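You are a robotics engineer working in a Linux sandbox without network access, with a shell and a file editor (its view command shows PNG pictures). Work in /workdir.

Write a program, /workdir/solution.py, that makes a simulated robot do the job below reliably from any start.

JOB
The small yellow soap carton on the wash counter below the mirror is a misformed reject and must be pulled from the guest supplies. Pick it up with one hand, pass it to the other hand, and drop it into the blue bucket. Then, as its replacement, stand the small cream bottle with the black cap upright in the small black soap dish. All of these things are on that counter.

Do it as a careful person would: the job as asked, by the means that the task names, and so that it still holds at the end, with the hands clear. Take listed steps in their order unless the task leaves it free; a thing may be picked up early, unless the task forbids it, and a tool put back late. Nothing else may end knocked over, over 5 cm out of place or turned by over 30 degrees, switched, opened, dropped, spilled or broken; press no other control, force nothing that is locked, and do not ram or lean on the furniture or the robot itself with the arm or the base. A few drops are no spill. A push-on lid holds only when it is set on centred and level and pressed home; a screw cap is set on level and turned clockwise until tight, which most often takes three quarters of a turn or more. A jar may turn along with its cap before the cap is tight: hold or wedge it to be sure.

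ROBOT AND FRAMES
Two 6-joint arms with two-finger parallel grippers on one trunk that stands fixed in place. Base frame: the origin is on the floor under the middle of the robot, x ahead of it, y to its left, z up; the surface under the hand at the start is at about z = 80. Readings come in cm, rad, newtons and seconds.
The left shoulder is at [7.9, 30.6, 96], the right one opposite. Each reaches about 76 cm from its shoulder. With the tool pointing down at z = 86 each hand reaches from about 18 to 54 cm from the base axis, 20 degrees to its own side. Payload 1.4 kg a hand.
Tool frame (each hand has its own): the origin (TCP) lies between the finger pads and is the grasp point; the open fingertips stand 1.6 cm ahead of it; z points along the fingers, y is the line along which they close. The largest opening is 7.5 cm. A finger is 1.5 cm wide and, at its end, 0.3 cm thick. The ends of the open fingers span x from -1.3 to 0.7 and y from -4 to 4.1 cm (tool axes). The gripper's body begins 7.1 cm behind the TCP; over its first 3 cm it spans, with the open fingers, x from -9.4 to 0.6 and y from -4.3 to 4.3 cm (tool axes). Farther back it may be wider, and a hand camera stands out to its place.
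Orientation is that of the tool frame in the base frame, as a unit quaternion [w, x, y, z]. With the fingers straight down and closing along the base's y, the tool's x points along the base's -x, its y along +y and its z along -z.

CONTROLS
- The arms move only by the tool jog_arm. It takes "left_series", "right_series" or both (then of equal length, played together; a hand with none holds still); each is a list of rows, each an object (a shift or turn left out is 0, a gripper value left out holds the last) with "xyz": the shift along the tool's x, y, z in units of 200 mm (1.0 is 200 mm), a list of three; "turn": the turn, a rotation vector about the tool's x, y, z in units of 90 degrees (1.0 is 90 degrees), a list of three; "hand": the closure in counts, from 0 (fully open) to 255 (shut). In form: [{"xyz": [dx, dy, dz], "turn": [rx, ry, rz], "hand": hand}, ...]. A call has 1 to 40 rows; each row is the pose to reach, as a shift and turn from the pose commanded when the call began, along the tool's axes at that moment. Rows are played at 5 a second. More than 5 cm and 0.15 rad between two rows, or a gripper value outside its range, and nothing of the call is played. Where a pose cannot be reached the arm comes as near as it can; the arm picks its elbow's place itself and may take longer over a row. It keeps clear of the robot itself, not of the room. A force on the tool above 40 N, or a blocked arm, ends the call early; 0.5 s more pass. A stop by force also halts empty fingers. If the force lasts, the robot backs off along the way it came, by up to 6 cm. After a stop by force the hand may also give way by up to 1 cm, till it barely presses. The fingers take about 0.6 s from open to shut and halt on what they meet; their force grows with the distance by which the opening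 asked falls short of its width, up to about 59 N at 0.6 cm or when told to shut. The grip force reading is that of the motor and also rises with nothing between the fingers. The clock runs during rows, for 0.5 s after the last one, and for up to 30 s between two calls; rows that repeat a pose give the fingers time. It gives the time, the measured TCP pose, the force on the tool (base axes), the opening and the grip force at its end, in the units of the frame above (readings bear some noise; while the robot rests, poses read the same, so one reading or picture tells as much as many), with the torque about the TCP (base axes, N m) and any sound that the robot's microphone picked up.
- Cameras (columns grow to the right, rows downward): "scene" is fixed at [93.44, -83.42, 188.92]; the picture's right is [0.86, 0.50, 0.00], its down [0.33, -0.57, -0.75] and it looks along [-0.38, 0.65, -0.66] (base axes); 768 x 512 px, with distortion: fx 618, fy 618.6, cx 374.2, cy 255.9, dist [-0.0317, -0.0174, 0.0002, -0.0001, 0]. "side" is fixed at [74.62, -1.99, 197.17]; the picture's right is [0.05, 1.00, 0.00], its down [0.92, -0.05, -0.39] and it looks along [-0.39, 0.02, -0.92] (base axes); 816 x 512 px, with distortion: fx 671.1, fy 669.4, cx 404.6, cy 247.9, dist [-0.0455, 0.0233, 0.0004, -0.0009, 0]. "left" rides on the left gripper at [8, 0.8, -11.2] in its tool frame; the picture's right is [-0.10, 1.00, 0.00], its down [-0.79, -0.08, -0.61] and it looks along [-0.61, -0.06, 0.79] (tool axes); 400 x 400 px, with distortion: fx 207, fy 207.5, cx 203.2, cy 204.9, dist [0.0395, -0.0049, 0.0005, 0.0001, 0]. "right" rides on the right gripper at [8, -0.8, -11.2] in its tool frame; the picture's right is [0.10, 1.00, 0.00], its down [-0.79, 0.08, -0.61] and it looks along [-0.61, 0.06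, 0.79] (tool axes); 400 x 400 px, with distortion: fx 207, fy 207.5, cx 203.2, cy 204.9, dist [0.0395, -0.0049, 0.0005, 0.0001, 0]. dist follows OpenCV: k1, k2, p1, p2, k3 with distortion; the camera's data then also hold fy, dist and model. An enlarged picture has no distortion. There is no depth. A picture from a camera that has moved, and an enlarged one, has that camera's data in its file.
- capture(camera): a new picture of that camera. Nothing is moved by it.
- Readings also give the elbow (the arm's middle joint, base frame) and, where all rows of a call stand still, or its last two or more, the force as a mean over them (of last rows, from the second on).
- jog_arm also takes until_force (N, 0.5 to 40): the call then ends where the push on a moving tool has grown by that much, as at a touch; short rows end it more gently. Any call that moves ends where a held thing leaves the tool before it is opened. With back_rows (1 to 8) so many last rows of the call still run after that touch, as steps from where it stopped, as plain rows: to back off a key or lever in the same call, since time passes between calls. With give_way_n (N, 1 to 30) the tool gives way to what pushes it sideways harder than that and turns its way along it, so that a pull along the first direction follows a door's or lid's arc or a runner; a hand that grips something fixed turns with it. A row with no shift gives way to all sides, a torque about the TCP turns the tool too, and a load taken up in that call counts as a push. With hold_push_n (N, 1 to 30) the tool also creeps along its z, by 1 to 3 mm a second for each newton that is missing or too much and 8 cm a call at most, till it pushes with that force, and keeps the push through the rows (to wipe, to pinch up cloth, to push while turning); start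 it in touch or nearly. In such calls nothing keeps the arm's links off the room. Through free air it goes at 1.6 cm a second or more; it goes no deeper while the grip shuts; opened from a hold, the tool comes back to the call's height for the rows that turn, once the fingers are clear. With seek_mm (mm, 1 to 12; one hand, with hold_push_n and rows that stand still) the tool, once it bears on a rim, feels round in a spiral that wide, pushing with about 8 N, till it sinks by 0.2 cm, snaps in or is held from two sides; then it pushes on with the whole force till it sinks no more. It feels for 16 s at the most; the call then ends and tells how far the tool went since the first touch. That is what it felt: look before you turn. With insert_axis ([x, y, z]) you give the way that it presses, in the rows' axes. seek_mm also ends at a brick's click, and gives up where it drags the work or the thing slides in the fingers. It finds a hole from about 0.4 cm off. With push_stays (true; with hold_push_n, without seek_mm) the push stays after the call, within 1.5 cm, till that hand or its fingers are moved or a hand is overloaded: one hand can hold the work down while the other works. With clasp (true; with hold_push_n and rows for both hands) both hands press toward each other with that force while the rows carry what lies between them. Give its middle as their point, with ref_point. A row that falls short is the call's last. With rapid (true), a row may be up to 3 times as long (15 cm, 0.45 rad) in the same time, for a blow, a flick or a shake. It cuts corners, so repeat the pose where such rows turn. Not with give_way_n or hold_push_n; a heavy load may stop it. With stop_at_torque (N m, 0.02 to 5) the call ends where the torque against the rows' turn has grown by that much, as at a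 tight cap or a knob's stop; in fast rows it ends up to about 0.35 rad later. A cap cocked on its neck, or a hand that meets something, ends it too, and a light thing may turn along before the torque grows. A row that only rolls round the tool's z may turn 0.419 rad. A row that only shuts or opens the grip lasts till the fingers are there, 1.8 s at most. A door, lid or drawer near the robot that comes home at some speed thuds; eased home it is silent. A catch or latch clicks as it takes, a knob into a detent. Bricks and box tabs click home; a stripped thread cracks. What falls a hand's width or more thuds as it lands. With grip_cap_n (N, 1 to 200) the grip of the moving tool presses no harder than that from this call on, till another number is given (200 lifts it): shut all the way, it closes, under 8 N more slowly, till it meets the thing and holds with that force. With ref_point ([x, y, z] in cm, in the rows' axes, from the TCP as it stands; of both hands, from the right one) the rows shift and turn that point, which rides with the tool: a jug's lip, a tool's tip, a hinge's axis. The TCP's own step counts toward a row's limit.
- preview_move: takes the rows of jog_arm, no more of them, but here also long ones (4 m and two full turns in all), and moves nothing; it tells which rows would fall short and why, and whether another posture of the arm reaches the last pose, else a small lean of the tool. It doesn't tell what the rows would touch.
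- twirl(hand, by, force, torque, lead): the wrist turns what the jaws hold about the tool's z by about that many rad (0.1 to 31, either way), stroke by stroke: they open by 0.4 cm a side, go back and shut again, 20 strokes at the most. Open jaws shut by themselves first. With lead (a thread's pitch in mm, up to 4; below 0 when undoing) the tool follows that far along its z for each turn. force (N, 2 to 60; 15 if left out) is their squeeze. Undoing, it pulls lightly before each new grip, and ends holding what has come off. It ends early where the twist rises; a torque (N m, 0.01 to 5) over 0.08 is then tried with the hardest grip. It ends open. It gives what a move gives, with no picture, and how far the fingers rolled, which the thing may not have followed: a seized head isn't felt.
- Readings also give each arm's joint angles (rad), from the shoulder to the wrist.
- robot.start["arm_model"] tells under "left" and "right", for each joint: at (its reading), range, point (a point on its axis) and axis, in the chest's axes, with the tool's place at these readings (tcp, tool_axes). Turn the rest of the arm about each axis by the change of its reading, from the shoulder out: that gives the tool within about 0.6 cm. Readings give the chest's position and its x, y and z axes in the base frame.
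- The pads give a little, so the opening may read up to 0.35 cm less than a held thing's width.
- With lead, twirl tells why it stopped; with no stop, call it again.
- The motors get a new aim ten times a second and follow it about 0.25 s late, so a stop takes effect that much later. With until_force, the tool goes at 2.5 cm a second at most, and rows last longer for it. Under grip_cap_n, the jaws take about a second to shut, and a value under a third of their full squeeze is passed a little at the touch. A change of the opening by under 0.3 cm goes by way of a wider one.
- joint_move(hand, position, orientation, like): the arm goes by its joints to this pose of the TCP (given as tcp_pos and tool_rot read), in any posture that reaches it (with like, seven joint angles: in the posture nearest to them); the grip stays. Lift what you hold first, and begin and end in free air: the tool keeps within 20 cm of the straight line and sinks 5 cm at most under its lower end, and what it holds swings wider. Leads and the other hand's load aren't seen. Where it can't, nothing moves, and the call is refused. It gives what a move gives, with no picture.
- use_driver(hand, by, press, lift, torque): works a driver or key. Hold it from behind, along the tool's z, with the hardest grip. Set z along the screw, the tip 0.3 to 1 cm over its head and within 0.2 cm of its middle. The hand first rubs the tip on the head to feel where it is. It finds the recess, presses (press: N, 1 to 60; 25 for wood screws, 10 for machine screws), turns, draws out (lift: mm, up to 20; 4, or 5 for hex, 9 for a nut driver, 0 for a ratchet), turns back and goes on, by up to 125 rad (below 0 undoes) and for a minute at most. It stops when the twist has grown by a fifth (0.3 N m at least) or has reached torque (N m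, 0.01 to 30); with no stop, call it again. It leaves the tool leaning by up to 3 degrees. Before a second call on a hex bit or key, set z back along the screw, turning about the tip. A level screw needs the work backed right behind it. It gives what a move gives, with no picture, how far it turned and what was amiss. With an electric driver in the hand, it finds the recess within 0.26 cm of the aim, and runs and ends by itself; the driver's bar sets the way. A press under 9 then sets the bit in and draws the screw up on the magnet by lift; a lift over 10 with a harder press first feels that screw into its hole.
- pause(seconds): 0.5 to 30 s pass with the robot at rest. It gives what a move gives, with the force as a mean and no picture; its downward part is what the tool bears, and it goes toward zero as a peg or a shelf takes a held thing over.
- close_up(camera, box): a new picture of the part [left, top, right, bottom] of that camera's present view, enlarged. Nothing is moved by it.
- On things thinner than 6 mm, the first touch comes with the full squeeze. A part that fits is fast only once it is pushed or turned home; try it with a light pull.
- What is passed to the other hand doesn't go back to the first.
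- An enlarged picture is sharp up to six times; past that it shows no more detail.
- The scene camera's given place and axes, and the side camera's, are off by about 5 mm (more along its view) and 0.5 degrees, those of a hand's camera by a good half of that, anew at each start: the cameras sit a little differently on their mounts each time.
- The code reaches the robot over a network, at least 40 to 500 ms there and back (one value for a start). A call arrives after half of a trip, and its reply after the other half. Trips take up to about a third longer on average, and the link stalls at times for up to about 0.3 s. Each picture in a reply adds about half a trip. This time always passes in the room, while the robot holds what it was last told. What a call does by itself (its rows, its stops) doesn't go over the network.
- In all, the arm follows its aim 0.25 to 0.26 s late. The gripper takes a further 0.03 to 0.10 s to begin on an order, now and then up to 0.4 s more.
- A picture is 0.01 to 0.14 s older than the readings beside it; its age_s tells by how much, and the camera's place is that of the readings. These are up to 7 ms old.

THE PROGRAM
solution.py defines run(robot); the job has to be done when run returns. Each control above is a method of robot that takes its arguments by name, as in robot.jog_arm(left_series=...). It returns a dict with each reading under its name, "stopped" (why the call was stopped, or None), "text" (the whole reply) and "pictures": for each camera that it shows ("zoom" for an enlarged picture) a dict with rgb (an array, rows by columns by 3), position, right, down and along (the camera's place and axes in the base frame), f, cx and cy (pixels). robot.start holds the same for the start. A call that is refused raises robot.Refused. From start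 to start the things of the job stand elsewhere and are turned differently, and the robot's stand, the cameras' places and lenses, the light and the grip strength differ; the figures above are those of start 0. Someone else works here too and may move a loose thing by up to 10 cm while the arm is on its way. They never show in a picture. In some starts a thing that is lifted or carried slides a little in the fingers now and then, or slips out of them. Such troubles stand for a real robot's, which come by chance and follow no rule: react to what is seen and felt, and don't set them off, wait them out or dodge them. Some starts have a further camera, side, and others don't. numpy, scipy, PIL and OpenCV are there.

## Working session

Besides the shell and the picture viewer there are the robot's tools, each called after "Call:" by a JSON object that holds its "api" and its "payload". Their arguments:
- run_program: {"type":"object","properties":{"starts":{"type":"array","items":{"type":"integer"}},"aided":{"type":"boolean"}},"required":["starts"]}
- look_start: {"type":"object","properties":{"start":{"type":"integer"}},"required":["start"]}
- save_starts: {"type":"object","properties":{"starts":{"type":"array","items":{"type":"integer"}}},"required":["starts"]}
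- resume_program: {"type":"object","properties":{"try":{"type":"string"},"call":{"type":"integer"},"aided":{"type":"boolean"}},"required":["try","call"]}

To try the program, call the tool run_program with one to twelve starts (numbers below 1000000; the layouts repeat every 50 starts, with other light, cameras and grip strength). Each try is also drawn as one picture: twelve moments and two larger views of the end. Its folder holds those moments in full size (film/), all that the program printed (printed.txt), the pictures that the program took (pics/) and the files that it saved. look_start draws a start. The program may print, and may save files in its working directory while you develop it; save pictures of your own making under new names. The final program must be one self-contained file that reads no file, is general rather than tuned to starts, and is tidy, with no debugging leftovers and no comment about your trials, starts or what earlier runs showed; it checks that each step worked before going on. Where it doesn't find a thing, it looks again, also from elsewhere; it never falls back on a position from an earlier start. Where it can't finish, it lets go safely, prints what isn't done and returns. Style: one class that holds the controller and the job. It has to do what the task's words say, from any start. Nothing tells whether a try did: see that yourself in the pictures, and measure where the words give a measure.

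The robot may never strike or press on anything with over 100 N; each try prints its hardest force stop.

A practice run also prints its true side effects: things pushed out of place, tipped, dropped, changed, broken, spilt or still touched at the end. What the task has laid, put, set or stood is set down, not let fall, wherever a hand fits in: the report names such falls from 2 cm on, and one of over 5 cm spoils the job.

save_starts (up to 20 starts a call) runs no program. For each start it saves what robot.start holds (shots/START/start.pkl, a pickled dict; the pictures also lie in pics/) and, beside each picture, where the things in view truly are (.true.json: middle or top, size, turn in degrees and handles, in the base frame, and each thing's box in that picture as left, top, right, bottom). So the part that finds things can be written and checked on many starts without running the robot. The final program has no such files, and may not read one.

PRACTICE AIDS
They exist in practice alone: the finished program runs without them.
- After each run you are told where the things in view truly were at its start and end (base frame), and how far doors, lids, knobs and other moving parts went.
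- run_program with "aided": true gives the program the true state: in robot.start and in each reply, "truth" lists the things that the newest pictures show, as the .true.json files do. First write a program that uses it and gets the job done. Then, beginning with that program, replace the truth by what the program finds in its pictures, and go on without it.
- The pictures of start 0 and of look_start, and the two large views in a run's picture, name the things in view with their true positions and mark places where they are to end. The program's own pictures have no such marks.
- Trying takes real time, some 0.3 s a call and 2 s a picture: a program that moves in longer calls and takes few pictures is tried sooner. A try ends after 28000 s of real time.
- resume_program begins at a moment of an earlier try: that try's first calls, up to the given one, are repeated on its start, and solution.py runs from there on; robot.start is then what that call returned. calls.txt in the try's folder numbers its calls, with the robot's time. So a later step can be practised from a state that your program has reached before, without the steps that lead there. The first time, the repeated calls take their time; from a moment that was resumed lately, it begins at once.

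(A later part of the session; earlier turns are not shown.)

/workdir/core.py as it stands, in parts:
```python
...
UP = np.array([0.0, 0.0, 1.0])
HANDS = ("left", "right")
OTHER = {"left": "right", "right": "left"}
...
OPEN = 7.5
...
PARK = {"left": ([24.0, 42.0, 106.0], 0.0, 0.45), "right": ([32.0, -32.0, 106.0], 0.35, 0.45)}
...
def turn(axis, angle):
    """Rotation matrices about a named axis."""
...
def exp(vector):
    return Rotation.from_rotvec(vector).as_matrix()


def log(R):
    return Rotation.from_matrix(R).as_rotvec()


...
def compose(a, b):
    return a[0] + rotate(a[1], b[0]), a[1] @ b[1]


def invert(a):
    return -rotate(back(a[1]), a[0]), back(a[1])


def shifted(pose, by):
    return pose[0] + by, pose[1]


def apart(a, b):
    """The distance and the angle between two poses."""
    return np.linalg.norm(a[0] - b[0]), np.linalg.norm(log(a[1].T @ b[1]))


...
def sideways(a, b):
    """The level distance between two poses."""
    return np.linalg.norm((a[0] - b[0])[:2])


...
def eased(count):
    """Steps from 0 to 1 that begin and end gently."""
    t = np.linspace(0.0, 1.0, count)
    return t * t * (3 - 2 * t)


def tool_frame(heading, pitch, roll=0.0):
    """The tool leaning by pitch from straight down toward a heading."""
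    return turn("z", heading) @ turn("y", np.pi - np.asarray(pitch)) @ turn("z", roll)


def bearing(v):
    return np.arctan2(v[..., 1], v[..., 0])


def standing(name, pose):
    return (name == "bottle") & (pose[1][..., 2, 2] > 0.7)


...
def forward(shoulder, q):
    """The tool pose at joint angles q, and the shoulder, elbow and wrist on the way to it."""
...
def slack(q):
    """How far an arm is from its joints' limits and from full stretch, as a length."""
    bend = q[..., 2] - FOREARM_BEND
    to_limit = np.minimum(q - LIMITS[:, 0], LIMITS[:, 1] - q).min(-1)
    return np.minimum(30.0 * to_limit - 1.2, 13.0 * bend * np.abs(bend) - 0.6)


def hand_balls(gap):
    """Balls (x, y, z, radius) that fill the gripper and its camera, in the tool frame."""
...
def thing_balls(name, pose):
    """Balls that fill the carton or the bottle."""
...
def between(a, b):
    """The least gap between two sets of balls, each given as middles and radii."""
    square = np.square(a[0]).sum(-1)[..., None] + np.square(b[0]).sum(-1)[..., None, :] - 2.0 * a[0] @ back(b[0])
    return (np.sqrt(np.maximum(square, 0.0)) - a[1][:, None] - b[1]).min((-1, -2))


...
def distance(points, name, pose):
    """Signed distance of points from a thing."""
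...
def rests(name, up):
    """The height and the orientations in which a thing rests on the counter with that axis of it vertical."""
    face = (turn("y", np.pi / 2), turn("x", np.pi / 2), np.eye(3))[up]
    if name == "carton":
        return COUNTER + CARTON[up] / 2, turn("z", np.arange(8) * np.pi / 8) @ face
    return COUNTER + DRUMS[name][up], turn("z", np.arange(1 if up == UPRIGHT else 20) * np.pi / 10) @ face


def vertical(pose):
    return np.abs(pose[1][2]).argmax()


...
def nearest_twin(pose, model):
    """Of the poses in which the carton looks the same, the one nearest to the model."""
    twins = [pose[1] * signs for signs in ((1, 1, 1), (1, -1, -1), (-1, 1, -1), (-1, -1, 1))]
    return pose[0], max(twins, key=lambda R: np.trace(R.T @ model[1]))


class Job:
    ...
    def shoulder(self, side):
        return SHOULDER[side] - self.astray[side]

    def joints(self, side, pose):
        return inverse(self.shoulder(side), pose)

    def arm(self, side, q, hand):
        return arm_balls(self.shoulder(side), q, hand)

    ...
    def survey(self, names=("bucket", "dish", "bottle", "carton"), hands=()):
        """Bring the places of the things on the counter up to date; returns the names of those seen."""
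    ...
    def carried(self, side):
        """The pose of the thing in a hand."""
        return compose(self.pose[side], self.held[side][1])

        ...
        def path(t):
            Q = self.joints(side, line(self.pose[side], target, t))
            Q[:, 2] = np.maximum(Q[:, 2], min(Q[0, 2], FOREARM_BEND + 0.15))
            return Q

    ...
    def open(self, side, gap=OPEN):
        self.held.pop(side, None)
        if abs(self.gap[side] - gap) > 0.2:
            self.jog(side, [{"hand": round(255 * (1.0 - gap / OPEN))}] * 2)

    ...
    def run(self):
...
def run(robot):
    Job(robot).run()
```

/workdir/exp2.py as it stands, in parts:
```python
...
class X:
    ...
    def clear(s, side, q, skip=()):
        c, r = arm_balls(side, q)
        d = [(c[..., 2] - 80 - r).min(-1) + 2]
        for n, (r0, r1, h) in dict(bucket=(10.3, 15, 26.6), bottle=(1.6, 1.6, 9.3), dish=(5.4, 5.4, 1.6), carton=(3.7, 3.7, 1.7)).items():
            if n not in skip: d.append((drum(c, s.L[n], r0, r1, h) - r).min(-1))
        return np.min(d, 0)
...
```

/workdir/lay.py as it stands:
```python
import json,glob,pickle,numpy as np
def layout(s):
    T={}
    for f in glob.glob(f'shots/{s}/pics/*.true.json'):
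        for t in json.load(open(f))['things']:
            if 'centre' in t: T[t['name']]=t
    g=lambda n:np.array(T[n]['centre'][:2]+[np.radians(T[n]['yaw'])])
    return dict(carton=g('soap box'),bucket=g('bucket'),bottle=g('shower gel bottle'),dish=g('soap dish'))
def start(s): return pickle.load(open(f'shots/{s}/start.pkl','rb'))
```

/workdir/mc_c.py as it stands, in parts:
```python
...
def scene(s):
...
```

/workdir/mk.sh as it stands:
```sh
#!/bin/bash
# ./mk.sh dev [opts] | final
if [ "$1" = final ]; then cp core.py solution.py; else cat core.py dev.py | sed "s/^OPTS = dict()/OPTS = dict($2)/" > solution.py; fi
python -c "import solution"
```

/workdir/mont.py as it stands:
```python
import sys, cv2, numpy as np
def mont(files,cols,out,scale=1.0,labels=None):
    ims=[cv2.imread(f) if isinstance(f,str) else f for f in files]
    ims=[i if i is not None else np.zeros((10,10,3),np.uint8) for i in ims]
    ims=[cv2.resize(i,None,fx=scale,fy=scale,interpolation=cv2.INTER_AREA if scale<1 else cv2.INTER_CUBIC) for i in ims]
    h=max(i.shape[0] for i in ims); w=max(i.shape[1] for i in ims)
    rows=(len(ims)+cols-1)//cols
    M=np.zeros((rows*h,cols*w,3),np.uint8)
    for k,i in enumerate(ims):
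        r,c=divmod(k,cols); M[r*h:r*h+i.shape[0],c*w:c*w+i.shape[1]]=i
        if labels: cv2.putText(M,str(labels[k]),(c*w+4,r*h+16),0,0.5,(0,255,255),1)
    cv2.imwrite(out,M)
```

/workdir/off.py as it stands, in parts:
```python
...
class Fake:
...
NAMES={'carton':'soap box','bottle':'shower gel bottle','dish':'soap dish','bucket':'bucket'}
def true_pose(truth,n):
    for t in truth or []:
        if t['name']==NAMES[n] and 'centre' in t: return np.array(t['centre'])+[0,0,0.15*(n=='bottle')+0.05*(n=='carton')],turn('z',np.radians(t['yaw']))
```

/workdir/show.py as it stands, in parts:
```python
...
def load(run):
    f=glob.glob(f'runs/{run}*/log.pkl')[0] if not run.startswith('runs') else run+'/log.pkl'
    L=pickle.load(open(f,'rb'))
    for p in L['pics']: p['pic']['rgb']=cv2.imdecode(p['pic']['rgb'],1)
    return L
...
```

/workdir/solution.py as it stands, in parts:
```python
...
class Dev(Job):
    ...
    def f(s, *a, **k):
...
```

```bash
cd /workdir && cat dev.py mock.py mc_c.py t_room.py
```

```text
# ---------------- development tail ----------------
import pickle, time, traceback
np.set_printoptions(precision=2, suppress=True, linewidth=200)
NAMES = {'carton': 'soap box', 'bottle': 'shower gel bottle', 'dish': 'soap dish', 'bucket': 'bucket'}
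OPTS = dict()


class Dev(Job):
    def __init__(s, robot):
        s.last = robot.start; s.t = 0; s.pics = []; s.fits = []; s.truth = None; s.fmax = 0
        super().__init__(robot)
        if OPTS.get('noside') and 'side' in s.fixed: s.fixed.remove('side')
        jog = robot.jog_arm
        def spy(**k):
            r = jog(**k); s.t = r['time_s']; s.last = r
            extra = {a: b for a, b in r.items() if not any(a.endswith(e) for e in ('_pos', '_rot', '_force', '_moment', '_width', 'angles', '_elbow', 'pictures', 'text', 'time_s', 'position', 'axes', 'truth', 'z of', 'mean force', 'so far')) and b}
            F = max(np.linalg.norm(r[h + '_wrist_force']) for h in HANDS); s.fmax = max(s.fmax, F)
            if F > 13: s.say('  FORCE', r['left_wrist_force'], r['right_wrist_force'])
            if extra: s.say('  reply', extra.get('stopped'), extra.get('heard'), r['left_gripper_width'], r['right_gripper_width'])
            return r
        close = robot.close_up
        def spy2(**k):
            r = close(**k); s.truth = r.get('truth'); return r
        class R: pass
        s.robot = R(); s.robot.jog_arm = spy; s.robot.close_up = spy2; s.robot.Refused = robot.Refused; s.robot.start = robot.start
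        s.robot.pause = robot.pause

    def say(s, *a): s.lines.append(f'{s.t:6.1f} ' + ' '.join(str(x) for x in a))
    lines = []

    def picture(s, camera):
        p = super().picture(camera)
        s.pics.append(dict(cam=camera, pic=p, t=s.t, pose=dict(s.pose), gap=dict(s.gap), held=dict(s.held), things=dict(s.things), mount=dict(s.mount), tone=dict(s.tone), lost=set(s.lost), edge=s.edge, astray=dict(s.astray), truth=s.truth))
        p['index'] = len(s.pics) - 1
        return p

    def view(s, camera, picture, sought, *a):
        v = super().view(camera, picture, sought, *a); v['index'] = picture['index']; return v

    def note(s, view, name, r, how):
        if r[1] is None: s.say(f'  {how} #{view["index"]} {view["camera"]} {name} none'); return
        s.fits.append(dict(index=view['index'], name=name, score=r[0], pose=r[1], how=how, lens={k: v for k, v in view.items() if k != 'planes'}))
        T = [t for t in s.pics[view['index']]['truth'] or [] if t['name'] == NAMES.get(name) and 'centre' in t]
        err = r[2][0] - T[0]['centre'] if T else ''
        s.say(f'  {how} #{view["index"]} {view["camera"]} {name} {r[0]:.2f}', r[2][0], 'err', err, 'swing', np.degrees(log(r[1][1] @ r[2][1].T)).round(1))

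    depth = 0
    def detect(s, view, name, *a):
        s.depth += 1; r = super().detect(view, name, *a); s.depth -= 1; s.note(view, name, r[0] if r else (0, None, None), 'detect'); return r

    def fit(s, view, name, *a, **k):
        r = super().fit(view, name, *a, **k)
        if not s.depth: s.note(view, name, r, 'fit')
        return r

    def move(s, side, target, *a, **k):
        import sys
        if sys._getframe(1).f_code.co_name == 'travel': s.say('  short %.1f' % apart(s.pose[side], target)[0])
        try: super().move(side, target, *a, **k)
        finally: s.say('  move', side, 'at', s.pose[side][0], 'off', s.pose[side][0] - target[0], '%.1f' % np.degrees(apart(s.pose[side], target)[1]), 'F', np.array(s.last[side + '_wrist_force']))


def topple(s):
    """Practice only: skip the carton, and let go of the bottle while it leans, so that it falls."""
    s.prepare(); s.passed = s.discarded = True; s.survey(); s.require('bottle')
    while 'right' not in s.held:
        try: s.recover(); s.require('bottle'); s.pick('bottle')
        except RuntimeError: pass
    rng = np.random.default_rng(int(s.things['dish'][0][0] * 100))
    g = s.held['right'][1]
    for k in range(999):
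        u = rng.uniform(0.1, 0.6); P = (1 - u) * s.pose['right'][0] + u * s.things['dish'][0]; P[2] = 85.0; P[0] = np.clip(P[0], 52, 57)
        if OPTS['topple'] == 2: P = s.things['dish'][0] + np.r_[rng.uniform(-3, 3, 2), 5.2]
        elif np.linalg.norm((P - s.things['carton'][0])[:2]) < 12 and k < 500: continue
        R = exp(0.5 * turn('z', rng.uniform(0, 6.3))[:, 0]) @ turn('z', rng.uniform(0, 6.3))
        tool = compose((P, R), invert(g))
        if s.room('right', s.joints('right', tool), OPEN, ('bottle', 'counter')) > 2: break
    try:
        s.travel('right', shifted(tool, 2.5 * UP), True); s.move('right', tool)
        s.jog('right', [{'hand': 0}] * 4)
    except RuntimeError: pass
    s.held = {}; s.lost.add('bottle'); s.things['bottle'] = P, np.eye(3)
    s.way_out['right'] = s.pose['right'][0] + way_off(s.pose['right'], True); s.say('TOPPLED')


def skewtest(s):
    """Practice only: shut the jaws on the carton askew and see what it does."""
    s.prepare(); s.survey()
    yaw = lambda: [(t['centre'], t['yaw'], t['tilt']) for t in s.truth if t['name'] == 'soap box']
    for wide, skew in ((0, 0.4), (0, 0.55), (1, 0.22), (0, 0.7)):
        def grips():
            p, R = s.things['carton']
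            sign, k, pitch = grid((-1.0, 1.0), (-skew, skew), (0.8,))
            u = R.T[wide] * sign[:, None]
            behind = np.maximum(0.5 * CARTON[wide] - 2.0, 0.0) + 0.25 * np.cos(pitch) + 0.9 * np.sin(pitch)
            height = 1.6 * np.cos(pitch) + 0.6 * np.sin(pitch) + 0.2 - 0.85
            back_ = turn('z', bearing(u) + k)[..., 0]
            near = np.maximum(0.5 * CARTON[wide] - 2.0, 0.0) * 0.5
            return (p - near * u - (behind - 2 * near)[:, None] * back_ + height[:, None] * UP, tool_frame(bearing(u) + k, pitch)), 0 * k
        s.carton_grips = grips
        try:
            s.recover(); s.lost.add('carton'); s.require('carton')
            for _ in range(2):
                planned = s.things['carton']; tool, way, room = s.best_grip('right', 'carton')
                if room < 0: raise RuntimeError('no room')
                s.travel('right', shifted(tool, way)); seen = s.sight('right', 'carton')
            grip = compose(invert(planned), tool)
            seen = s.close_in('right', 'carton', seen, grip, way, (0.45, 0.0))
            before = yaw(); s.jog('right', [{'hand': 255}] * 4, grip_cap_n=GRIP_FORCE); s.picture('right')
            print(wide, skew, 'heading %.0f' % np.degrees(bearing(s.pose['right'][1][:, 2])), before, 'gap', s.gap['right'], yaw())
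            low = s.pose['right']; s.move('right', shifted(low, 3 * UP)); s.picture('right'); print('   lifted', s.gap['right'], yaw())
            s.move('right', low); s.open('right'); s.withdraw('right')
        except RuntimeError as e: print(wide, skew, e)


def wrap(name):
    def f(s, *a, **k):
        if name != 'recover': s.say(name, *[x if isinstance(x, (str, float)) else (x[0], 'z', x[1][:, 2]) if isinstance(x, tuple) and len(x) == 2 and hasattr(x[1], 'shape') else '' for x in a])
        try: r = getattr(Job, name)(s, *a, **k)
        except RuntimeError as e:
            if not hasattr(e, 'said'): e.said = 1; s.say('!!', e)
            raise
        if name in ('grasp', 'open'): s.say('  gap', s.gap)
        if name == 'inspect':
            T = [t for t in s.truth or [] if t['name'] == NAMES[s.held[a[0]][0]] and 'centre' in t]
            s.say('  grip', s.held[a[0]][1][0], np.degrees(log(s.held[a[0]][1][1])).round(0), 'true', (T[0]['centre'] - s.pose[a[0]][0]) @ s.pose[a[0]][1] if T else '', 'tilt', T[0]['tilt'] if T else '')
        if name == 'align': s.say('  astray', s.astray)
        if name == 'calibrate': s.say('  mount', s.mount[a[0]])
        return r
    setattr(Dev, name, f)
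for n in 'align find pick set_down release hand_over drop stand_bottle travel grasp open inspect calibrate close_in recover'.split(): wrap(n)


def run(robot):
    j = Dev(robot)
    try:
        if OPTS.get('topple'): topple(j)
        if OPTS.get('skew'): skewtest(j)
        else: j.run()
    except Exception: print(traceback.format_exc()[-600:])
    finally:
        open('trace.txt', 'w').write('\n'.join(j.lines) + '\n')
        for p in j.pics: p['pic'] = dict(p['pic'], rgb=cv2.imencode('.png', p['pic']['rgb'])[1])
        pickle.dump(dict(pics=j.pics, fits=j.fits), open('log.pkl', 'wb'))
        print('END', j.t, 'passed', j.passed, 'discarded', j.discarded, 'placed', j.placed, 'pics', len(j.pics), 'F %.0f' % j.fmax)
from mc_c import *
import io,contextlib
from multiprocessing import Pool
class Mock(Job):
    def follow(s,side,path,pace):
        Q=path(eased(30));(P,R),_=forward(side,Q);s.worst=min(s.worst,float(slack(Q).min()))
        if side in s.held and s.held[side][0]=='bottle': s.high=max(s.high,float(compose((P,R),s.held[side][1])[0][:,2].max()))
        s.pose[side]=P[-1],R[-1]
    def jog(s,side,rows,**k):
        h=rows[-1].get('hand')
        if h is not None: s.gap[side]=OPEN*(1-h/255) if h<255 else s._w;s.heard='thud'
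    def grasp(s,side,name,pose,width):
        s._w=width;super().grasp(side,name,pose,width);s.log.append(side[0].upper()+name[0])
    def survey(s,names=('bucket','dish','bottle','carton'),hands=()):
        if getattr(s,'gone',0) and 'carton' in s.lost: return set(s.things)-{'carton'}
        for n in names:
            if n in s.things: s.lost.discard(n)
        return set(s.things)
    def sight(s,side,name,reach=0): return s.things[name]
    def inspect(s,side): pass
    def offered(s,side,pic): return s.carried("right")
    def picture(s,c): return None
    def view(s,*a): return None
    def fit(s,v,n,pose,*a): return 1,pose,pose
    def set_down(s,side):
        n=s.held[side][0];super().set_down(side);s.log.append('up' if standing(n,s.things[n]) else 'lay')
    def drop(s):
        s.meet=compose(s.pose['left'],s.held['left'][1])[0];s.gone=1;super().drop()
def make(s):
    j=scene(s);j.__class__=Mock;j.log=[];j.worst=9;j.high=0;j.ready=True;j.meet=np.zeros(3);return j
def one(a):
    mode,s,k=a;rng=np.random.default_rng([s,k]);j=make(s);t=time.time()
    if mode=='moved': n=('carton','carton','bottle','dish')[k%4];j.things[n]=moved(j,n,rng)
    if mode=='lying':
        del j.things['carton'];j.passed=j.discarded=True;u=rng.uniform(0,.8)
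        j.things['bottle']=(1-u)*j.things['bottle'][0]+u*j.things['dish'][0],np.eye(3);j.edge+=3
        p=moved(j,'bottle',rng,4,9)[0];j.things['bottle']=np.r_[p[:2],81.55],turn('z',rng.uniform(0,6.3))@turn('y',np.pi/2)
        if distance(thing_balls('bottle',j.things['bottle'])[:,:3],'dish',j.things['dish']).min()<1.7: return None
    if mode=='left':
        j.stand_bottle=lambda:setattr(j,'placed',True)
        j.pick('carton');j.hand_over();j.recover();c=compose(j.pose['left'],j.held['left'][1])[0];j.held={};j.log=[]
        j.things['carton']=np.r_[c[:2],80.85],turn('z',rng.uniform(0,6.3));j.things['carton']=moved(j,'carton',rng,0,7)
    info={n:(p[0][:2].round().tolist(),round(np.degrees(bearing(p[1][:,2 if n=='bottle' else 0])))) for n,p in j.things.items()}
    out=io.StringIO()
    with contextlib.redirect_stdout(out): j.run()
    return dict(s=s,k=k,ok=j.placed,log=j.log,said=sorted(set(out.getvalue().splitlines())),info=info,worst=j.worst,high=j.high,meet=j.meet,t=time.time()-t)
if __name__=='__main__':
    mode=sys.argv[1];n=int(sys.argv[2])
    with Pool(2) as pool: R=[r for r in pool.map(one,[(mode,s,k) for s in range(20) for k in range(n)],1) if r]
    from collections import Counter
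    print(mode,'ok',sum(r['ok'] for r in R),'of',len(R),'time %.1f'%np.mean([r['t'] for r in R]),'worst slack %.1f'%min(r['worst'] for r in R),'high',np.percentile([r['high'] for r in R],[50,90,100]))
    print(Counter(' '.join(r['log']) for r in R if r['ok']).most_common(8));print(Counter(x for r in R for x in r['said'] if 'Not done' not in x))
    for r in [r for r in R if not r['ok']][:12]: print(r['s'],r['k'],r['info'],' '.join(r['log'][:8]),[x[9:] for x in r['said'] if 'Not done' not in x])
    if mode=='plain': print(np.array([r['meet'] for r in R]).round().tolist())
from off import *
def scene(s):
    st=start(s);j=Job(Fake(st));T=pickle.load(open(f'shots/{s}/start.pkl','rb'))
    import json,glob
    tr=json.load(open(glob.glob(f'shots/{s}/pics/*scene.true.json')[0]));tr=tr if isinstance(tr,list) else tr['things']
    for n in NAMES: j.things[n]=true_pose(tr,n)
    for n in ('bucket','dish','bottle'): j.things[n]=j.things[n][0],np.eye(3)
    for side in SIGN: j.pose[side]=np.array(PARK[side][0]),tool_frame(*PARK[side][1:])
    edge=[t for t in tr if t['name']=='towel ring'];j.edge=edge[0]['centre'][0]+4 if edge else 40
    return j
def moved(j,name,rng,lo=5,hi=10):
    rad=dict(carton=3.6,bottle=1.6,dish=5.4,bucket=11.5)
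    while 1:
        a=rng.uniform(0,6.283);p=j.things[name][0]+rng.uniform(lo,hi)*np.array([np.cos(a),np.sin(a),0])
        if j.edge+rad[name]+1<p[0]<j.edge+27-rad[name]+1.5 and all(np.linalg.norm((p-q[0])[:2])>rad[name]+rad[n]+1.5 for n,q in j.things.items() if n!=name):
            return p,turn('z',rng.normal()*.1*(name=='carton'))@j.things[name][1]
if __name__=='__main__':
    rng=np.random.default_rng(0);name=sys.argv[1];res=[]
    for s in range(20):
        j=scene(s)
        if name=='bottle': del j.things['carton']
        home=j.things[name]
        for k in range(25):
            j.things[name]=home;j.things[name]=moved(j,name,rng)
            t,w,m=getattr(j,name+'_grip')('right');i=m.argmax();tool=t[0][i],t[1][i]
            r=float(j.grip_room('right',name,tool,w[i]))
            keep=dict(j.things);j.things={n:p for n,p in keep.items() if n!='bottle' or name=='bottle'}
            t2,w2,m2=getattr(j,name+'_grip')('right');i=m2.argmax();r2=float(j.grip_room('right',name,(t2[0][i],t2[1][i]),w2[i]));j.things=keep
            res.append((r,r2))
            if r2<.5: print(s,j.things[name][0][:2],'yaw %.0f'%np.degrees(np.arctan2(*j.things[name][1][[1,0],0])),'room %.1f'%r2,'bucket',np.linalg.norm((j.things[name][0]-j.things['bucket'][0])[:2]).round(0),end=' | ')
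    res=np.array(res);print();print('share <0.5',(res<.5).mean(0),'<1.5',(res<1.5).mean(0))
from mc_c import *
for s in range(30):
    j=scene(s);T=j.things
    f=lambda n:'(%4.1f,%5.1f)'%tuple(T[n][0][:2])
    r=lambda side,n,*k:j.best_grip(side,n,(*SIGN,*k))[2]
    print(s,'edge',j.edge,'carton',f('carton'),'%4.0f'%np.degrees(bearing(T['carton'][1][:,0])),'bottle',f('bottle'),'dish',f('dish'),'bucket',f('bucket'),'| R %.1f nobottle %.1f nothing %.1f L %.1f | bottle R %.1f'%(r('right','carton'),r('right','carton','bottle'),r('right','carton','bottle','dish','bucket'),r('left','carton'),r('right','bottle')))
```

```bash
cd /workdir && cat off.py && cat > mock2.py <<'EOF'
"""Kinematic mock with a true world apart from what the program believes."""
from off import *
import io,contextlib,json,glob
from multiprocessing import Pool
RAD=dict(carton=3.6,bottle=1.6,dish=5.4,bucket=11.5)
def real(s):
    tr=json.load(open(glob.glob(f'shots/{s}/pics/*scene.true.json')[0]));tr=tr if isinstance(tr,list) else tr['things']
    T={n:true_pose(tr,n) for n in NAMES}
    for n in ('bucket','dish','bottle'): T[n]=T[n][0],np.eye(3)
    edge=[t for t in tr if t['name']=='towel ring']
    return T,(edge[0]['centre'][0]+4 if edge else 40)
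def synth(rng):
    while 1:
        e=rng.choice([35,40,45]);o=np.array([e,rng.choice([-5,0,5])])
        box=dict(carton=((3.7,-21),(24,.5)),bottle=((8.5,-15),(28,2.5)),dish=((5.6,-35.5),(24.3,-13)),bucket=((11,16),(20.6,23.6)))
        P={n:o+rng.uniform(*b) for n,b in box.items()}
        sep={('carton','bottle'):7.4,('carton','dish'):12,('bottle','dish'):10.6,('carton','bucket'):20.5,('bottle','bucket'):18.5,('dish','bucket'):32}
        if any(np.linalg.norm(P[a]-P[b])<d for (a,b),d in sep.items()): continue
        if any(np.linalg.norm(P[n]-[6,-30])>70 for n in ('carton','bottle','dish')): continue
        T={n:(np.r_[p,rests(n,2)[0]],np.eye(3)) for n,p in P.items()};T['carton']=T['carton'][0],turn('z',rng.uniform(0,6.3))
        return T,float(e)
def moved(T,edge,name,rng,lo=5,hi=10):
    for _ in range(500):
        a=rng.uniform(0,6.283);p=T[name][0]+rng.uniform(lo,hi)*np.array([np.cos(a),np.sin(a),0])
        if edge+RAD[name]+1<p[0]<edge+27-RAD[name]+1.5 and all(np.linalg.norm((p-q[0])[:2])>RAD[name]+RAD[n]+1.5 for n,q in T.items() if n!=name):
            return p,turn('z',rng.normal()*.1*(name=='carton'))@T[name][1]
    return T[name]
ST=start(0)
class Mock(Job):
    def setup(s,T,edge,rng,err=1):
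        s.T=dict(T);s.E=edge;s.r=rng;s.edge=edge+rng.normal()*.7;s.log=[];s.on={};s.mover=None;s.clear={};s.hit=[];s.slip=None;s.n=0
        side=rng.random()<.5;s.fixed=['scene']
        s.ef=np.r_[rng.normal(size=2)*(.6 if side else 1.2),0]*err
        s.ea=dict(right=np.array([rng.uniform(-.6,1.4),rng.uniform(-1.3,2.3),rng.uniform(-2,2.2)])*err,left=np.array([rng.uniform(-1,1.4),rng.uniform(-2,2),rng.uniform(-2.6,3.7)])*err)
        s.J={h:rng.normal(size=(3,6))*np.r_[[.012]*3,[.35]*3]*err for h in HANDS}
        for h in HANDS: s.pose[h]=np.array(PARK[h][0]),tool_frame(*PARK[h][1:])
        s.ready=True
    def err(s,h,pose=None):
        p,R=pose or s.pose[h]
        x=np.concatenate([p-[55,-12,88],R[...,2]-[.6,.2,-.7]],-1)
        return s.ea[h]+x@s.J[h].T-s.astray[h]     # believed minus true
    def true_tool(s,h): return shifted(s.pose[h],-s.err(h))
    def true_of(s,n):
        for h,(m,g) in s.on.items():
            if m==n: return compose(s.true_tool(h),g)
        return s.T.get(n)
    def follow(s,side,path,pace):
        s.n+=1
        Q=path(eased(30));(P,R),_=forward(s.shoulder(side),Q)
        hand=hand_balls(s.gap[side]);nh=len(hand)
        if side in s.on: hand=np.r_[hand,thing_balls(*s.on[side])]
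        m,r=s.arm(side,Q,hand);m=m-s.err(side,(P,R))[:,None]
        o=OTHER[side];mo,ro=s.arm(o,s.joints(o,s.pose[o]),hand_balls(s.gap[o]));mo=mo-s.err(o)
        import sys
        names=[];f=sys._getframe(1)
        while f: names.append(f.f_code.co_name);f=f.f_back
        ctx='/'.join([n for n in names if n in('hover','pick','close_in','hand_over','drop','stand_bottle','set_down','release','find','withdraw','travel','park')][::-1])
        own=np.r_[0:nh,len(hand):len(r)]
        for n,pose in s.T.items():
            k=own if (n=='dish' and 'stand' in ctx or 'withdraw' in ctx) else slice(None)
            g=float((distance(m[:,k],n,pose)-r[k]).min())
            if not(('close_in' in ctx or 'withdraw' in ctx or ctx=='pick') and n==s.target): s.note(n,g,ctx)
        s.note('counter',float((m[:,own,2]-r[own]).min()-80)+(1.0 if 'close_in' in ctx or 'withdraw' in ctx or 'release' in ctx else 0),ctx)
        if not('hand_over/close_in' in ctx or 'withdraw' in ctx): s.note('arm',float(between((m,r),(mo,ro)).min()),ctx)
        s.note('slack',float(slack(Q).min())+1,ctx)
        s.pose[side]=P[-1],R[-1]
        if s.mover and s.mover in s.T and np.linalg.norm(s.true_tool(side)[0]-s.T[s.mover][0])<s.trigger and (s.mover!='dish' or s.discarded) and (s.mover!='bottle' or s.discarded):
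            s.T[s.mover]=moved(s.T,s.E,s.mover,s.r);s.log.append('mv');s.mover=None
    target=None
    def note(s,n,g,ctx):
        s.clear[n]=min(s.clear.get(n,9),g)
        if g<0: s.hit.append(f'{n}:{ctx}:{g:.1f}')
    def jog(s,side,rows,**k):
        h=rows[-1].get('hand')
        if h is None: return
        if h<255:
            s.gap[side]=OPEN*(1-h/255)
            if side in s.on:
                n=s.on[side][0];p,R=s.true_of(n);del s.on[side]
                if s.on: return
                if n=='carton' and sideways((p,R),s.T['bucket'])<10: s.heard='thud';s.log.append('in');return
                up=vertical((p,R));z=rests(n,up if n=='carton' or up==2 else 0)[0]
                if n=='bottle' and sideways((p,R),s.T['dish'])<3.5: z+=.5
                s.fall=p[2]-z;s.note('fall',2-s.fall,n)
                v=R[:,up]*np.sign(R[2,up]);ax=np.cross(v,UP)
                s.T[n]=np.r_[p[:2],z],exp(ax)@R
        else:
            n,w,g=s._w;tool=s.true_tool(side);p,R=compose(invert(tool),s.true_of(n))
            if np.linalg.norm((p-g[0])*[1,.6,1])>1.2: s.gap[side]=0.;s.log.append('miss');return
            s.gap[side]=w;s.on[side]=n,None;s.T.pop(n,None);s._p=p*[1,0,1]
    def grasp(s,side,name,pose,width):
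        s._w=name,width,compose(invert(s.pose[side]),pose);r=super().grasp(side,name,pose,width);s.on[side]=name,(s._p,s.held[side][1][1]);s.log.append(side[0].upper()+name[0]+('' if r else '~'));return r
    def picture(s,c): return dict(camera=c)
    def view(s,c,*a): return dict(camera=c)
    def obs(s,c,n):
        t=s.true_of(n)
        if t is None: return None
        if c not in HANDS: return shifted(t,s.ef+np.r_[s.r.normal(size=2)*.3,0])
        p,R=s.true_tool(c);d=(t[0]-p)@R-[8,0,-11.2];x,y,z=d[1],d@[-.79,0,-.61],d@[-.61,0,.79]
        if max(abs(x),abs(y))>.9*z: return None
        return shifted(t,s.err(c)+s.r.normal(size=3)*.006*z)
    def detect(s,view,name,reach):
        o=s.obs(view['camera'],name) if name in s.T else None;last=s.things.get(name)
        if o is not None and (name in s.lost or not last or np.abs(o[0]-last[0])[:2].max()<reach+.8 and vertical(o)==vertical(last)): return [(.7,o,o)]
        return [(.1,last,last)] if last else []
    def track(s,side,pic,name,pose,scale=1.):
        o=s.obs(side,name)
        if o is None or apart(o,pose)[0]>1.8: return .1,pose
        return .7,(nearest_twin(o,pose) if name=='carton' else (o[0],pose[1]) if name=='dish' or standing(name,o) else o)
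    def offered(s,side,pic):
        o=s.obs(side,'carton')
        if o is None or apart(o,s.carried('right'))[0]>7: raise RuntimeError('offered not seen')
        return o
    def inspect(s,side): s.held[side]=s.on[side]
    def hover(s,w):
        r=super().hover(w);s.target=r[1];return r
    def release(s,side,*a): s.target=s.held[side][0];super().release(side,*a)
    def set_down(s,side):
        n=s.held[side][0];super().set_down(side);s.log.append('up' if standing(n,s.things[n]) else 'lay')
def one(a,verbose=False):
    mode,s,k=a;rng=np.random.default_rng([s,k]);t=time.time()
    T,edge=real(s) if s<30 else synth(rng)
    j=Mock(Fake(ST));j.setup(T,edge,rng,0 if 'exact' in mode else 1)
    if 'moved' in mode: j.mover=('carton','carton','bottle','dish')[(k+s)%4];j.trigger=rng.uniform(8,25)
    j.survey(['bucket'])
    if 'lying' in mode:
        del j.T['carton'];j.passed=j.discarded=True;u=rng.uniform(0,.8);j.survey()
        j.T['bottle']=(1-u)*T['bottle'][0]+u*T['dish'][0],np.eye(3);j.things['bottle']=j.T['bottle'];j.lost.add('bottle')
        p=moved(j.T,edge+3,'bottle',rng,4,9)[0];j.T['bottle']=np.r_[p[:2],81.55],turn('z',rng.uniform(0,6.3))@turn('y',np.pi/2)
        if distance(thing_balls('bottle',j.T['bottle'])[:,:3],'dish',T['dish']).min()<1.7: return None
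    info={n:p[0][:2].round().tolist() for n,p in j.T.items()};info['yaw']=round(np.degrees(bearing(T['carton'][1][:,0])));info['edge']=edge
    out=io.StringIO()
    if verbose: return j
    with contextlib.redirect_stdout(out):
        try: j.run()
        except Exception:
            import traceback;print('CRASH    '+traceback.format_exc()[-300:])
    ok=j.placed and 'in' in j.log and 'bottle' in j.T and sideways(j.T['bottle'],j.T['dish'])<1.9
    return dict(s=s,k=k,ok=ok,log=j.log,said=out.getvalue().splitlines(),info=info,clear=j.clear,hit=j.hit,t=time.time()-t,n=j.n)
def report(R):
    from collections import Counter
    print('ok',sum(r['ok'] for r in R),'of',len(R),'time %.1f'%np.mean([r['t'] for r in R]),'moves %.0f'%np.mean([r['n'] for r in R]),'with hits',sum(bool(r['hit']) for r in R))
    print({n:np.percentile([r['clear'].get(n,9) for r in R],[0,5,25]).round(1).tolist() for n in ('carton','bottle','dish','bucket','counter','arm','slack','fall')})
    print(Counter(' '.join(r['log']) for r in R if r['ok']).most_common(10));print(Counter(x[9:] for r in R for x in set(r['said']) if 'Not done' not in x))
    print(Counter(x for r in R for x in set(h.rsplit(':',1)[0] for h in r['hit'])))
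    for r in [r for r in R if not r['ok']][:12]: print('FAIL',r['s'],r['k'],r['info'],' '.join(r['log'][:10]),sorted(set(x[9:] for x in r['said'] if 'Not done' not in x)))
    for r in [r for r in R if r['hit']][:12]: print('HIT',r['s'],r['k'],' '.join(r['log'][:10]),r['hit'][:3])
if __name__=='__main__':
    mode=sys.argv[1];S=eval(sys.argv[2]);n=int(sys.argv[3])
    with Pool(2) as pool: R=[r for r in pool.map(one,[(mode,s,k) for s in S for k in range(n)],1) if r]
    pickle.dump(R,open(f'v/mock_{mode}.pkl','wb'));report(R)
EOF
export OMP_NUM_THREADS=1 OPENBLAS_NUM_THREADS=1 MALLOC_TRIM_THRESHOLD_=1000000000 MALLOC_MMAP_THRESHOLD_=1000000000
time python mock2.py plain "[0,20,25,27,28,3]" 1
```

```text
import importlib, core, pickle, time, sys
from core import *
SIGN=HANDS
from lay import layout, start
from mont import mont
np.set_printoptions(precision=2,suppress=True,linewidth=200)
def bright(rgb,g=0.7): return (255*(rgb[:,:,::-1]/255.)**g).astype(np.uint8).copy()
class Fake:
    def __init__(s,st): s.start=st
def undist(p):
    K=np.array([[p['f'],0,p['cx']],[0,p['fy'],p['cy']],[0,0,1]]);K2=K.copy();K2[1,1]=p['f']
    q=dict(p);q['rgb']=cv2.undistort(p['rgb'],K,p['dist'],None,K2);return q
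def draw(rgb,v,n,pose,size=None,scale=2.0,im=None):
    if im is None: im=cv2.resize(bright(rgb),None,fx=scale,fy=scale,interpolation=cv2.INTER_CUBIC)
    for part in parts(v,n,pose[1]):
        at,_=outline(project(v,pose[0][None,None]+part[0]@pose[1].T),28,64)
        for u in (at[0,:,:2]+0.5)*scale-0.5: cv2.circle(im,(int(round(u[0])),int(round(u[1]))),1,(0,0,255),-1)
    if size is None: return im
    h=int(size*scale/2); c=np.clip(((project(v,pose[0])[:2]+0.5)*scale).astype(int),0,im.shape[1::-1])
    im=cv2.copyMakeBorder(im,h,h,h,h,0)
    return im[c[1]:c[1]+2*h,c[0]:c[0]+2*h]
NAMES={'carton':'soap box','bottle':'shower gel bottle','dish':'soap dish','bucket':'bucket'}
def true_pose(truth,n):
    for t in truth or []:
        if t['name']==NAMES[n] and 'centre' in t: return np.array(t['centre'])+[0,0,0.15*(n=='bottle')+0.05*(n=='carton')],turn('z',np.radians(t['yaw']))
ok 6 of 6 time 23.0 moves 28 with hits 0
{'carton': [1.6, 2.3, 4.6], 'bottle': [1.7, 1.8, 2.1], 'dish': [0.9, 1.0, 1.0], 'bucket': [1.7, 1.7, 1.8], 'counter': [0.8, 0.9, 1.1], 'arm': [5.3, 5.4, 5.7], 'slack': [0.7, 1.0, 2.3], 'fall': [2.3, 2.3, 2.4]}
[('Rc Lc in Rb', 3), ('Rc~ lay Rc Lc in Rb', 2), ('Rb up Rc Lc in Rb', 1)]
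Counter()
Counter()
real	1m13.036s
user	2m15.593s
sys	0m1.626s
```

```bash
cd /workdir && export OMP_NUM_THREADS=1 OPENBLAS_NUM_THREADS=1 MALLOC_TRIM_THRESHOLD_=1000000000 MALLOC_MMAP_THRESHOLD_=1000000000
./mk.sh dev && (nohup python mock2.py plain "range(100,180)" 1 > v/mock_plain.txt 2>&1 &)
```

```text
(no output)
```

Call:
{"api": "run_program", "payload": {"starts": [20,25,27,28], "aided": true}}

```text
start 20: the program ran to its end; ended at 623 s after 243 calls; force stops 0; side effects: none; picture: runs/028_start20/film.png
truly, at the start (base frame, cm): soap box middle [67.9, -5.3, 80.8], turned 153.0 degrees; bucket middle [57.0, 16.2, 93.2], turned 175.0 degrees; shower gel bottle middle [71.8, -12.7, 84.5], turned -155.0 degrees; soap dish top [52.2, -32.9, 80.5], turned 31.0 degrees; soap dish middle [52.2, -32.9, 80.8], turned 31.0 degrees; towel ring middle [41.0, -45.0, 67.0], turned to 0.0 degrees (shut 0.0, open 100.0); bucket handle middle [58.1, 29.4, 103.8], turned to 93.0 degrees (shut 93.0, open -93.0); bottle cap middle [71.8, -12.7, 88.6], turned -155.0 degrees
truly, at the end (base frame, cm): soap box middle [50.7, 19.0, 82.5], turned -18.0 degrees; bucket middle [57.0, 16.2, 93.2], turned 175.0 degrees; shower gel bottle middle [52.5, -33.0, 85.0], turned -156.0 degrees; soap dish top [52.2, -32.9, 80.5], turned 31.0 degrees; bottle cap middle [52.5, -33.0, 89.1], turned -156.0 degrees; soap dish middle [52.2, -32.9, 80.8], turned 31.0 degrees; bucket handle middle [58.1, 29.4, 103.8], turned to 93.0 degrees (shut 93.0, open -93.0); towel ring middle [41.0, -45.0, 67.0], turned to 0.0 degrees (shut 0.0, open 100.0)
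truly, parts that move: towel ring turns from 0 (shut) to 100 (open) degrees: 0 at the start, 0 to 0 on the way, 0 at the end; bucket handle turns from 93 (shut) to -93 (open) degrees: 93 at the start, 93 to 93 on the way, 93 at the end; basin stopper slides from 0 (shut) to 13 (open) mm: 13 at the start, 13 to 13 on the way, 13 at the end; right cupboard door turns from 0 (shut) to 100 (open) degrees: 0 at the start, 0 to 0 on the way, 0 at the end
Setback: the right arm was stopped: stopped in row 40 (right hand): the arm was blocked (hand on something outside); the commanded pose is now the measured one
Setback: the right arm was stopped: stopped in row 40 (right hand): the arm was blocked (hand on something outside); the commanded pose is now the measured one
Setback: the right arm has no smooth way
Setback: the right arm has no smooth way
Setback: the right arm has no smooth way
Setback: the carton slipped out of the right hand
Setback: the right arm was stopped: stopped in row 40 (right hand): the arm was blocked (hand on something outside); the commanded pose is now the measured one
END 622.6 passed True discarded True placed True pics 112 F 17

start 25: the program ran to its end; ended at 219 s after 110 calls; force stops 0; side effects: none; picture: runs/028_start25/film.png
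truly, at the start (base frame, cm): soap box middle [59.5, -3.8, 80.8], turned -88.0 degrees; bucket middle [52.6, 21.3, 93.2], turned 174.0 degrees; shower gel bottle middle [48.5, -2.4, 84.5], turned 32.0 degrees; soap dish top [50.2, -20.0, 80.5], turned -159.0 degrees; soap dish middle [50.2, -20.0, 80.8], turned -159.0 degrees; bucket handle middle [54.0, 34.5, 103.8], turned to 93.0 degrees (shut 93.0, open -93.0); towel ring middle [36.0, -40.0, 67.0], turned to 0.0 degrees (shut 0.0, open 100.0); bottle cap middle [48.5, -2.4, 88.6], turned 32.0 degrees; squeegee middle [75.3, 56.8, 81.2], turned 90.0 degrees; top drawer middle [63.2, 50.2, 58.0], slid to 0.0 (shut 0.0, open 38.0); cleaning cloth middle [83.6, -34.5, 81.8], its own corners [[82.1, -26.4, 80.7], [83.5, -38.7, 81.4], [83.6, -33.8, 83.1], [83.0, -29.6, 80.9]], 35% lying open
truly, at the end (base frame, cm): soap box middle [56.0, 20.6, 82.5], turned -56.0 degrees; bucket middle [52.6, 21.3, 93.2], turned 174.0 degrees; shower gel bottle middle [50.3, -19.7, 85.0], turned 32.0 degrees; soap dish top [50.2, -20.0, 80.5], turned -159.0 degrees; bottle cap middle [50.3, -19.7, 89.1], turned 32.0 degrees; bucket handle middle [54.0, 34.5, 103.8], turned to 93.0 degrees (shut 93.0, open -93.0); soap dish middle [50.2, -20.0, 80.8], turned -159.0 degrees; towel ring middle [36.0, -40.0, 67.0], turned to 0.0 degrees (shut 0.0, open 100.0)
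truly, parts that move: bucket handle turns from 93 (shut) to -93 (open) degrees: 93 at the start, 93 to 93 on the way, 93 at the end; towel ring turns from 0 (shut) to 100 (open) degrees: 0 at the start, 0 to 0 on the way, 0 at the end; top drawer slides from 0 (shut) to 380 (open) mm: 0 at the start, 0 to 0 on the way, 0 at the end; basin stopper slides from 0 (shut) to 13 (open) mm: 13 at the start, 13 to 13 on the way, 13 at the end
Setback: the right hand does not see the carton where it was
END 219.0 passed True discarded True placed True pics 60 F 15

start 27: the program ran to its end; ended at 311 s after 120 calls; force stops 0; side effects: none; picture: runs/028_start27/film.png
truly, at the start (base frame, cm): soap box middle [66.0, -6.7, 80.8], turned -179.0 degrees; bucket middle [61.3, 16.0, 93.2], turned -177.0 degrees; shower gel bottle middle [59.3, -2.4, 84.5], turned -141.0 degrees; soap dish top [51.6, -23.7, 80.5], turned 96.0 degrees; soap dish middle [51.6, -23.7, 80.8], turned 96.0 degrees; towel ring middle [41.0, -45.0, 67.0], turned to 0.0 degrees (shut 0.0, open 100.0); bucket handle middle [60.6, 29.3, 103.8], turned to 93.0 degrees (shut 93.0, open -93.0); bottle cap middle [59.3, -2.4, 88.6], turned -141.0 degrees
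truly, at the end (base frame, cm): soap box middle [54.5, 17.2, 82.5], turned -5.0 degrees; bucket middle [61.3, 16.0, 93.2], turned -177.0 degrees; shower gel bottle middle [51.9, -23.6, 85.0], turned 144.0 degrees; soap dish top [51.6, -23.7, 80.5], turned 96.0 degrees; bottle cap middle [51.9, -23.6, 89.1], turned 144.0 degrees; soap dish middle [51.6, -23.7, 80.8], turned 96.0 degrees; bucket handle middle [60.6, 29.3, 103.8], turned to 93.0 degrees (shut 93.0, open -93.0); towel ring middle [41.0, -45.0, 67.0], turned to 0.0 degrees (shut 0.0, open 100.0)
truly, parts that move: towel ring turns from 0 (shut) to 100 (open) degrees: 0 at the start, 0 to 0 on the way, 0 at the end; bucket handle turns from 93 (shut) to -93 (open) degrees: 93 at the start, 93 to 93 on the way, 93 at the end; basin stopper slides from 0 (shut) to 13 (open) mm: 13 at the start, 13 to 13 on the way, 13 at the end
END 310.8 passed True discarded True placed True pics 59 F 9

start 28: the program ran to its end; ended at 234 s after 100 calls; force stops 0; side effects: none; picture: runs/028_start28/film.png
truly, at the start (base frame, cm): soap box middle [69.0, -13.3, 80.8], turned -158.0 degrees; bucket middle [56.5, 13.2, 93.2], turned -177.0 degrees; shower gel bottle middle [67.8, -6.0, 84.5], turned 91.0 degrees; soap dish top [55.6, -30.6, 80.5], turned -153.0 degrees; soap dish middle [55.6, -30.6, 80.8], turned -153.0 degrees; towel ring middle [41.0, -50.0, 67.0], turned to 0.0 degrees (shut 0.0, open 100.0); bucket handle middle [55.9, 26.5, 103.8], turned to 93.0 degrees (shut 93.0, open -93.0); bottle cap middle [67.8, -6.0, 88.6], turned 91.0 degrees
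truly, at the end (base frame, cm): soap box middle [55.2, 13.7, 83.4], turned -48.0 degrees; bucket middle [56.5, 13.2, 93.2], turned -177.0 degrees; shower gel bottle middle [56.0, -30.9, 85.0], turned 90.0 degrees; soap dish top [55.6, -30.6, 80.5], turned -153.0 degrees; bottle cap middle [56.0, -30.9, 89.1], turned 90.0 degrees; soap dish middle [55.6, -30.6, 80.8], turned -153.0 degrees; bucket handle middle [55.9, 26.5, 103.8], turned to 93.0 degrees (shut 93.0, open -93.0); towel ring middle [41.0, -50.0, 67.0], turned to 0.0 degrees (shut 0.0, open 100.0)
truly, parts that move: towel ring turns from 0 (shut) to 100 (open) degrees: 0 at the start, 0 to 0 on the way, 0 at the end; bucket handle turns from 93 (shut) to -93 (open) degrees: 93 at the start, 93 to 93 on the way, 93 at the end; basin stopper slides from 0 (shut) to 13 (open) mm: 13 at the start, 13 to 13 on the way, 13 at the end
END 234.2 passed True discarded True placed True pics 53 F 8
```

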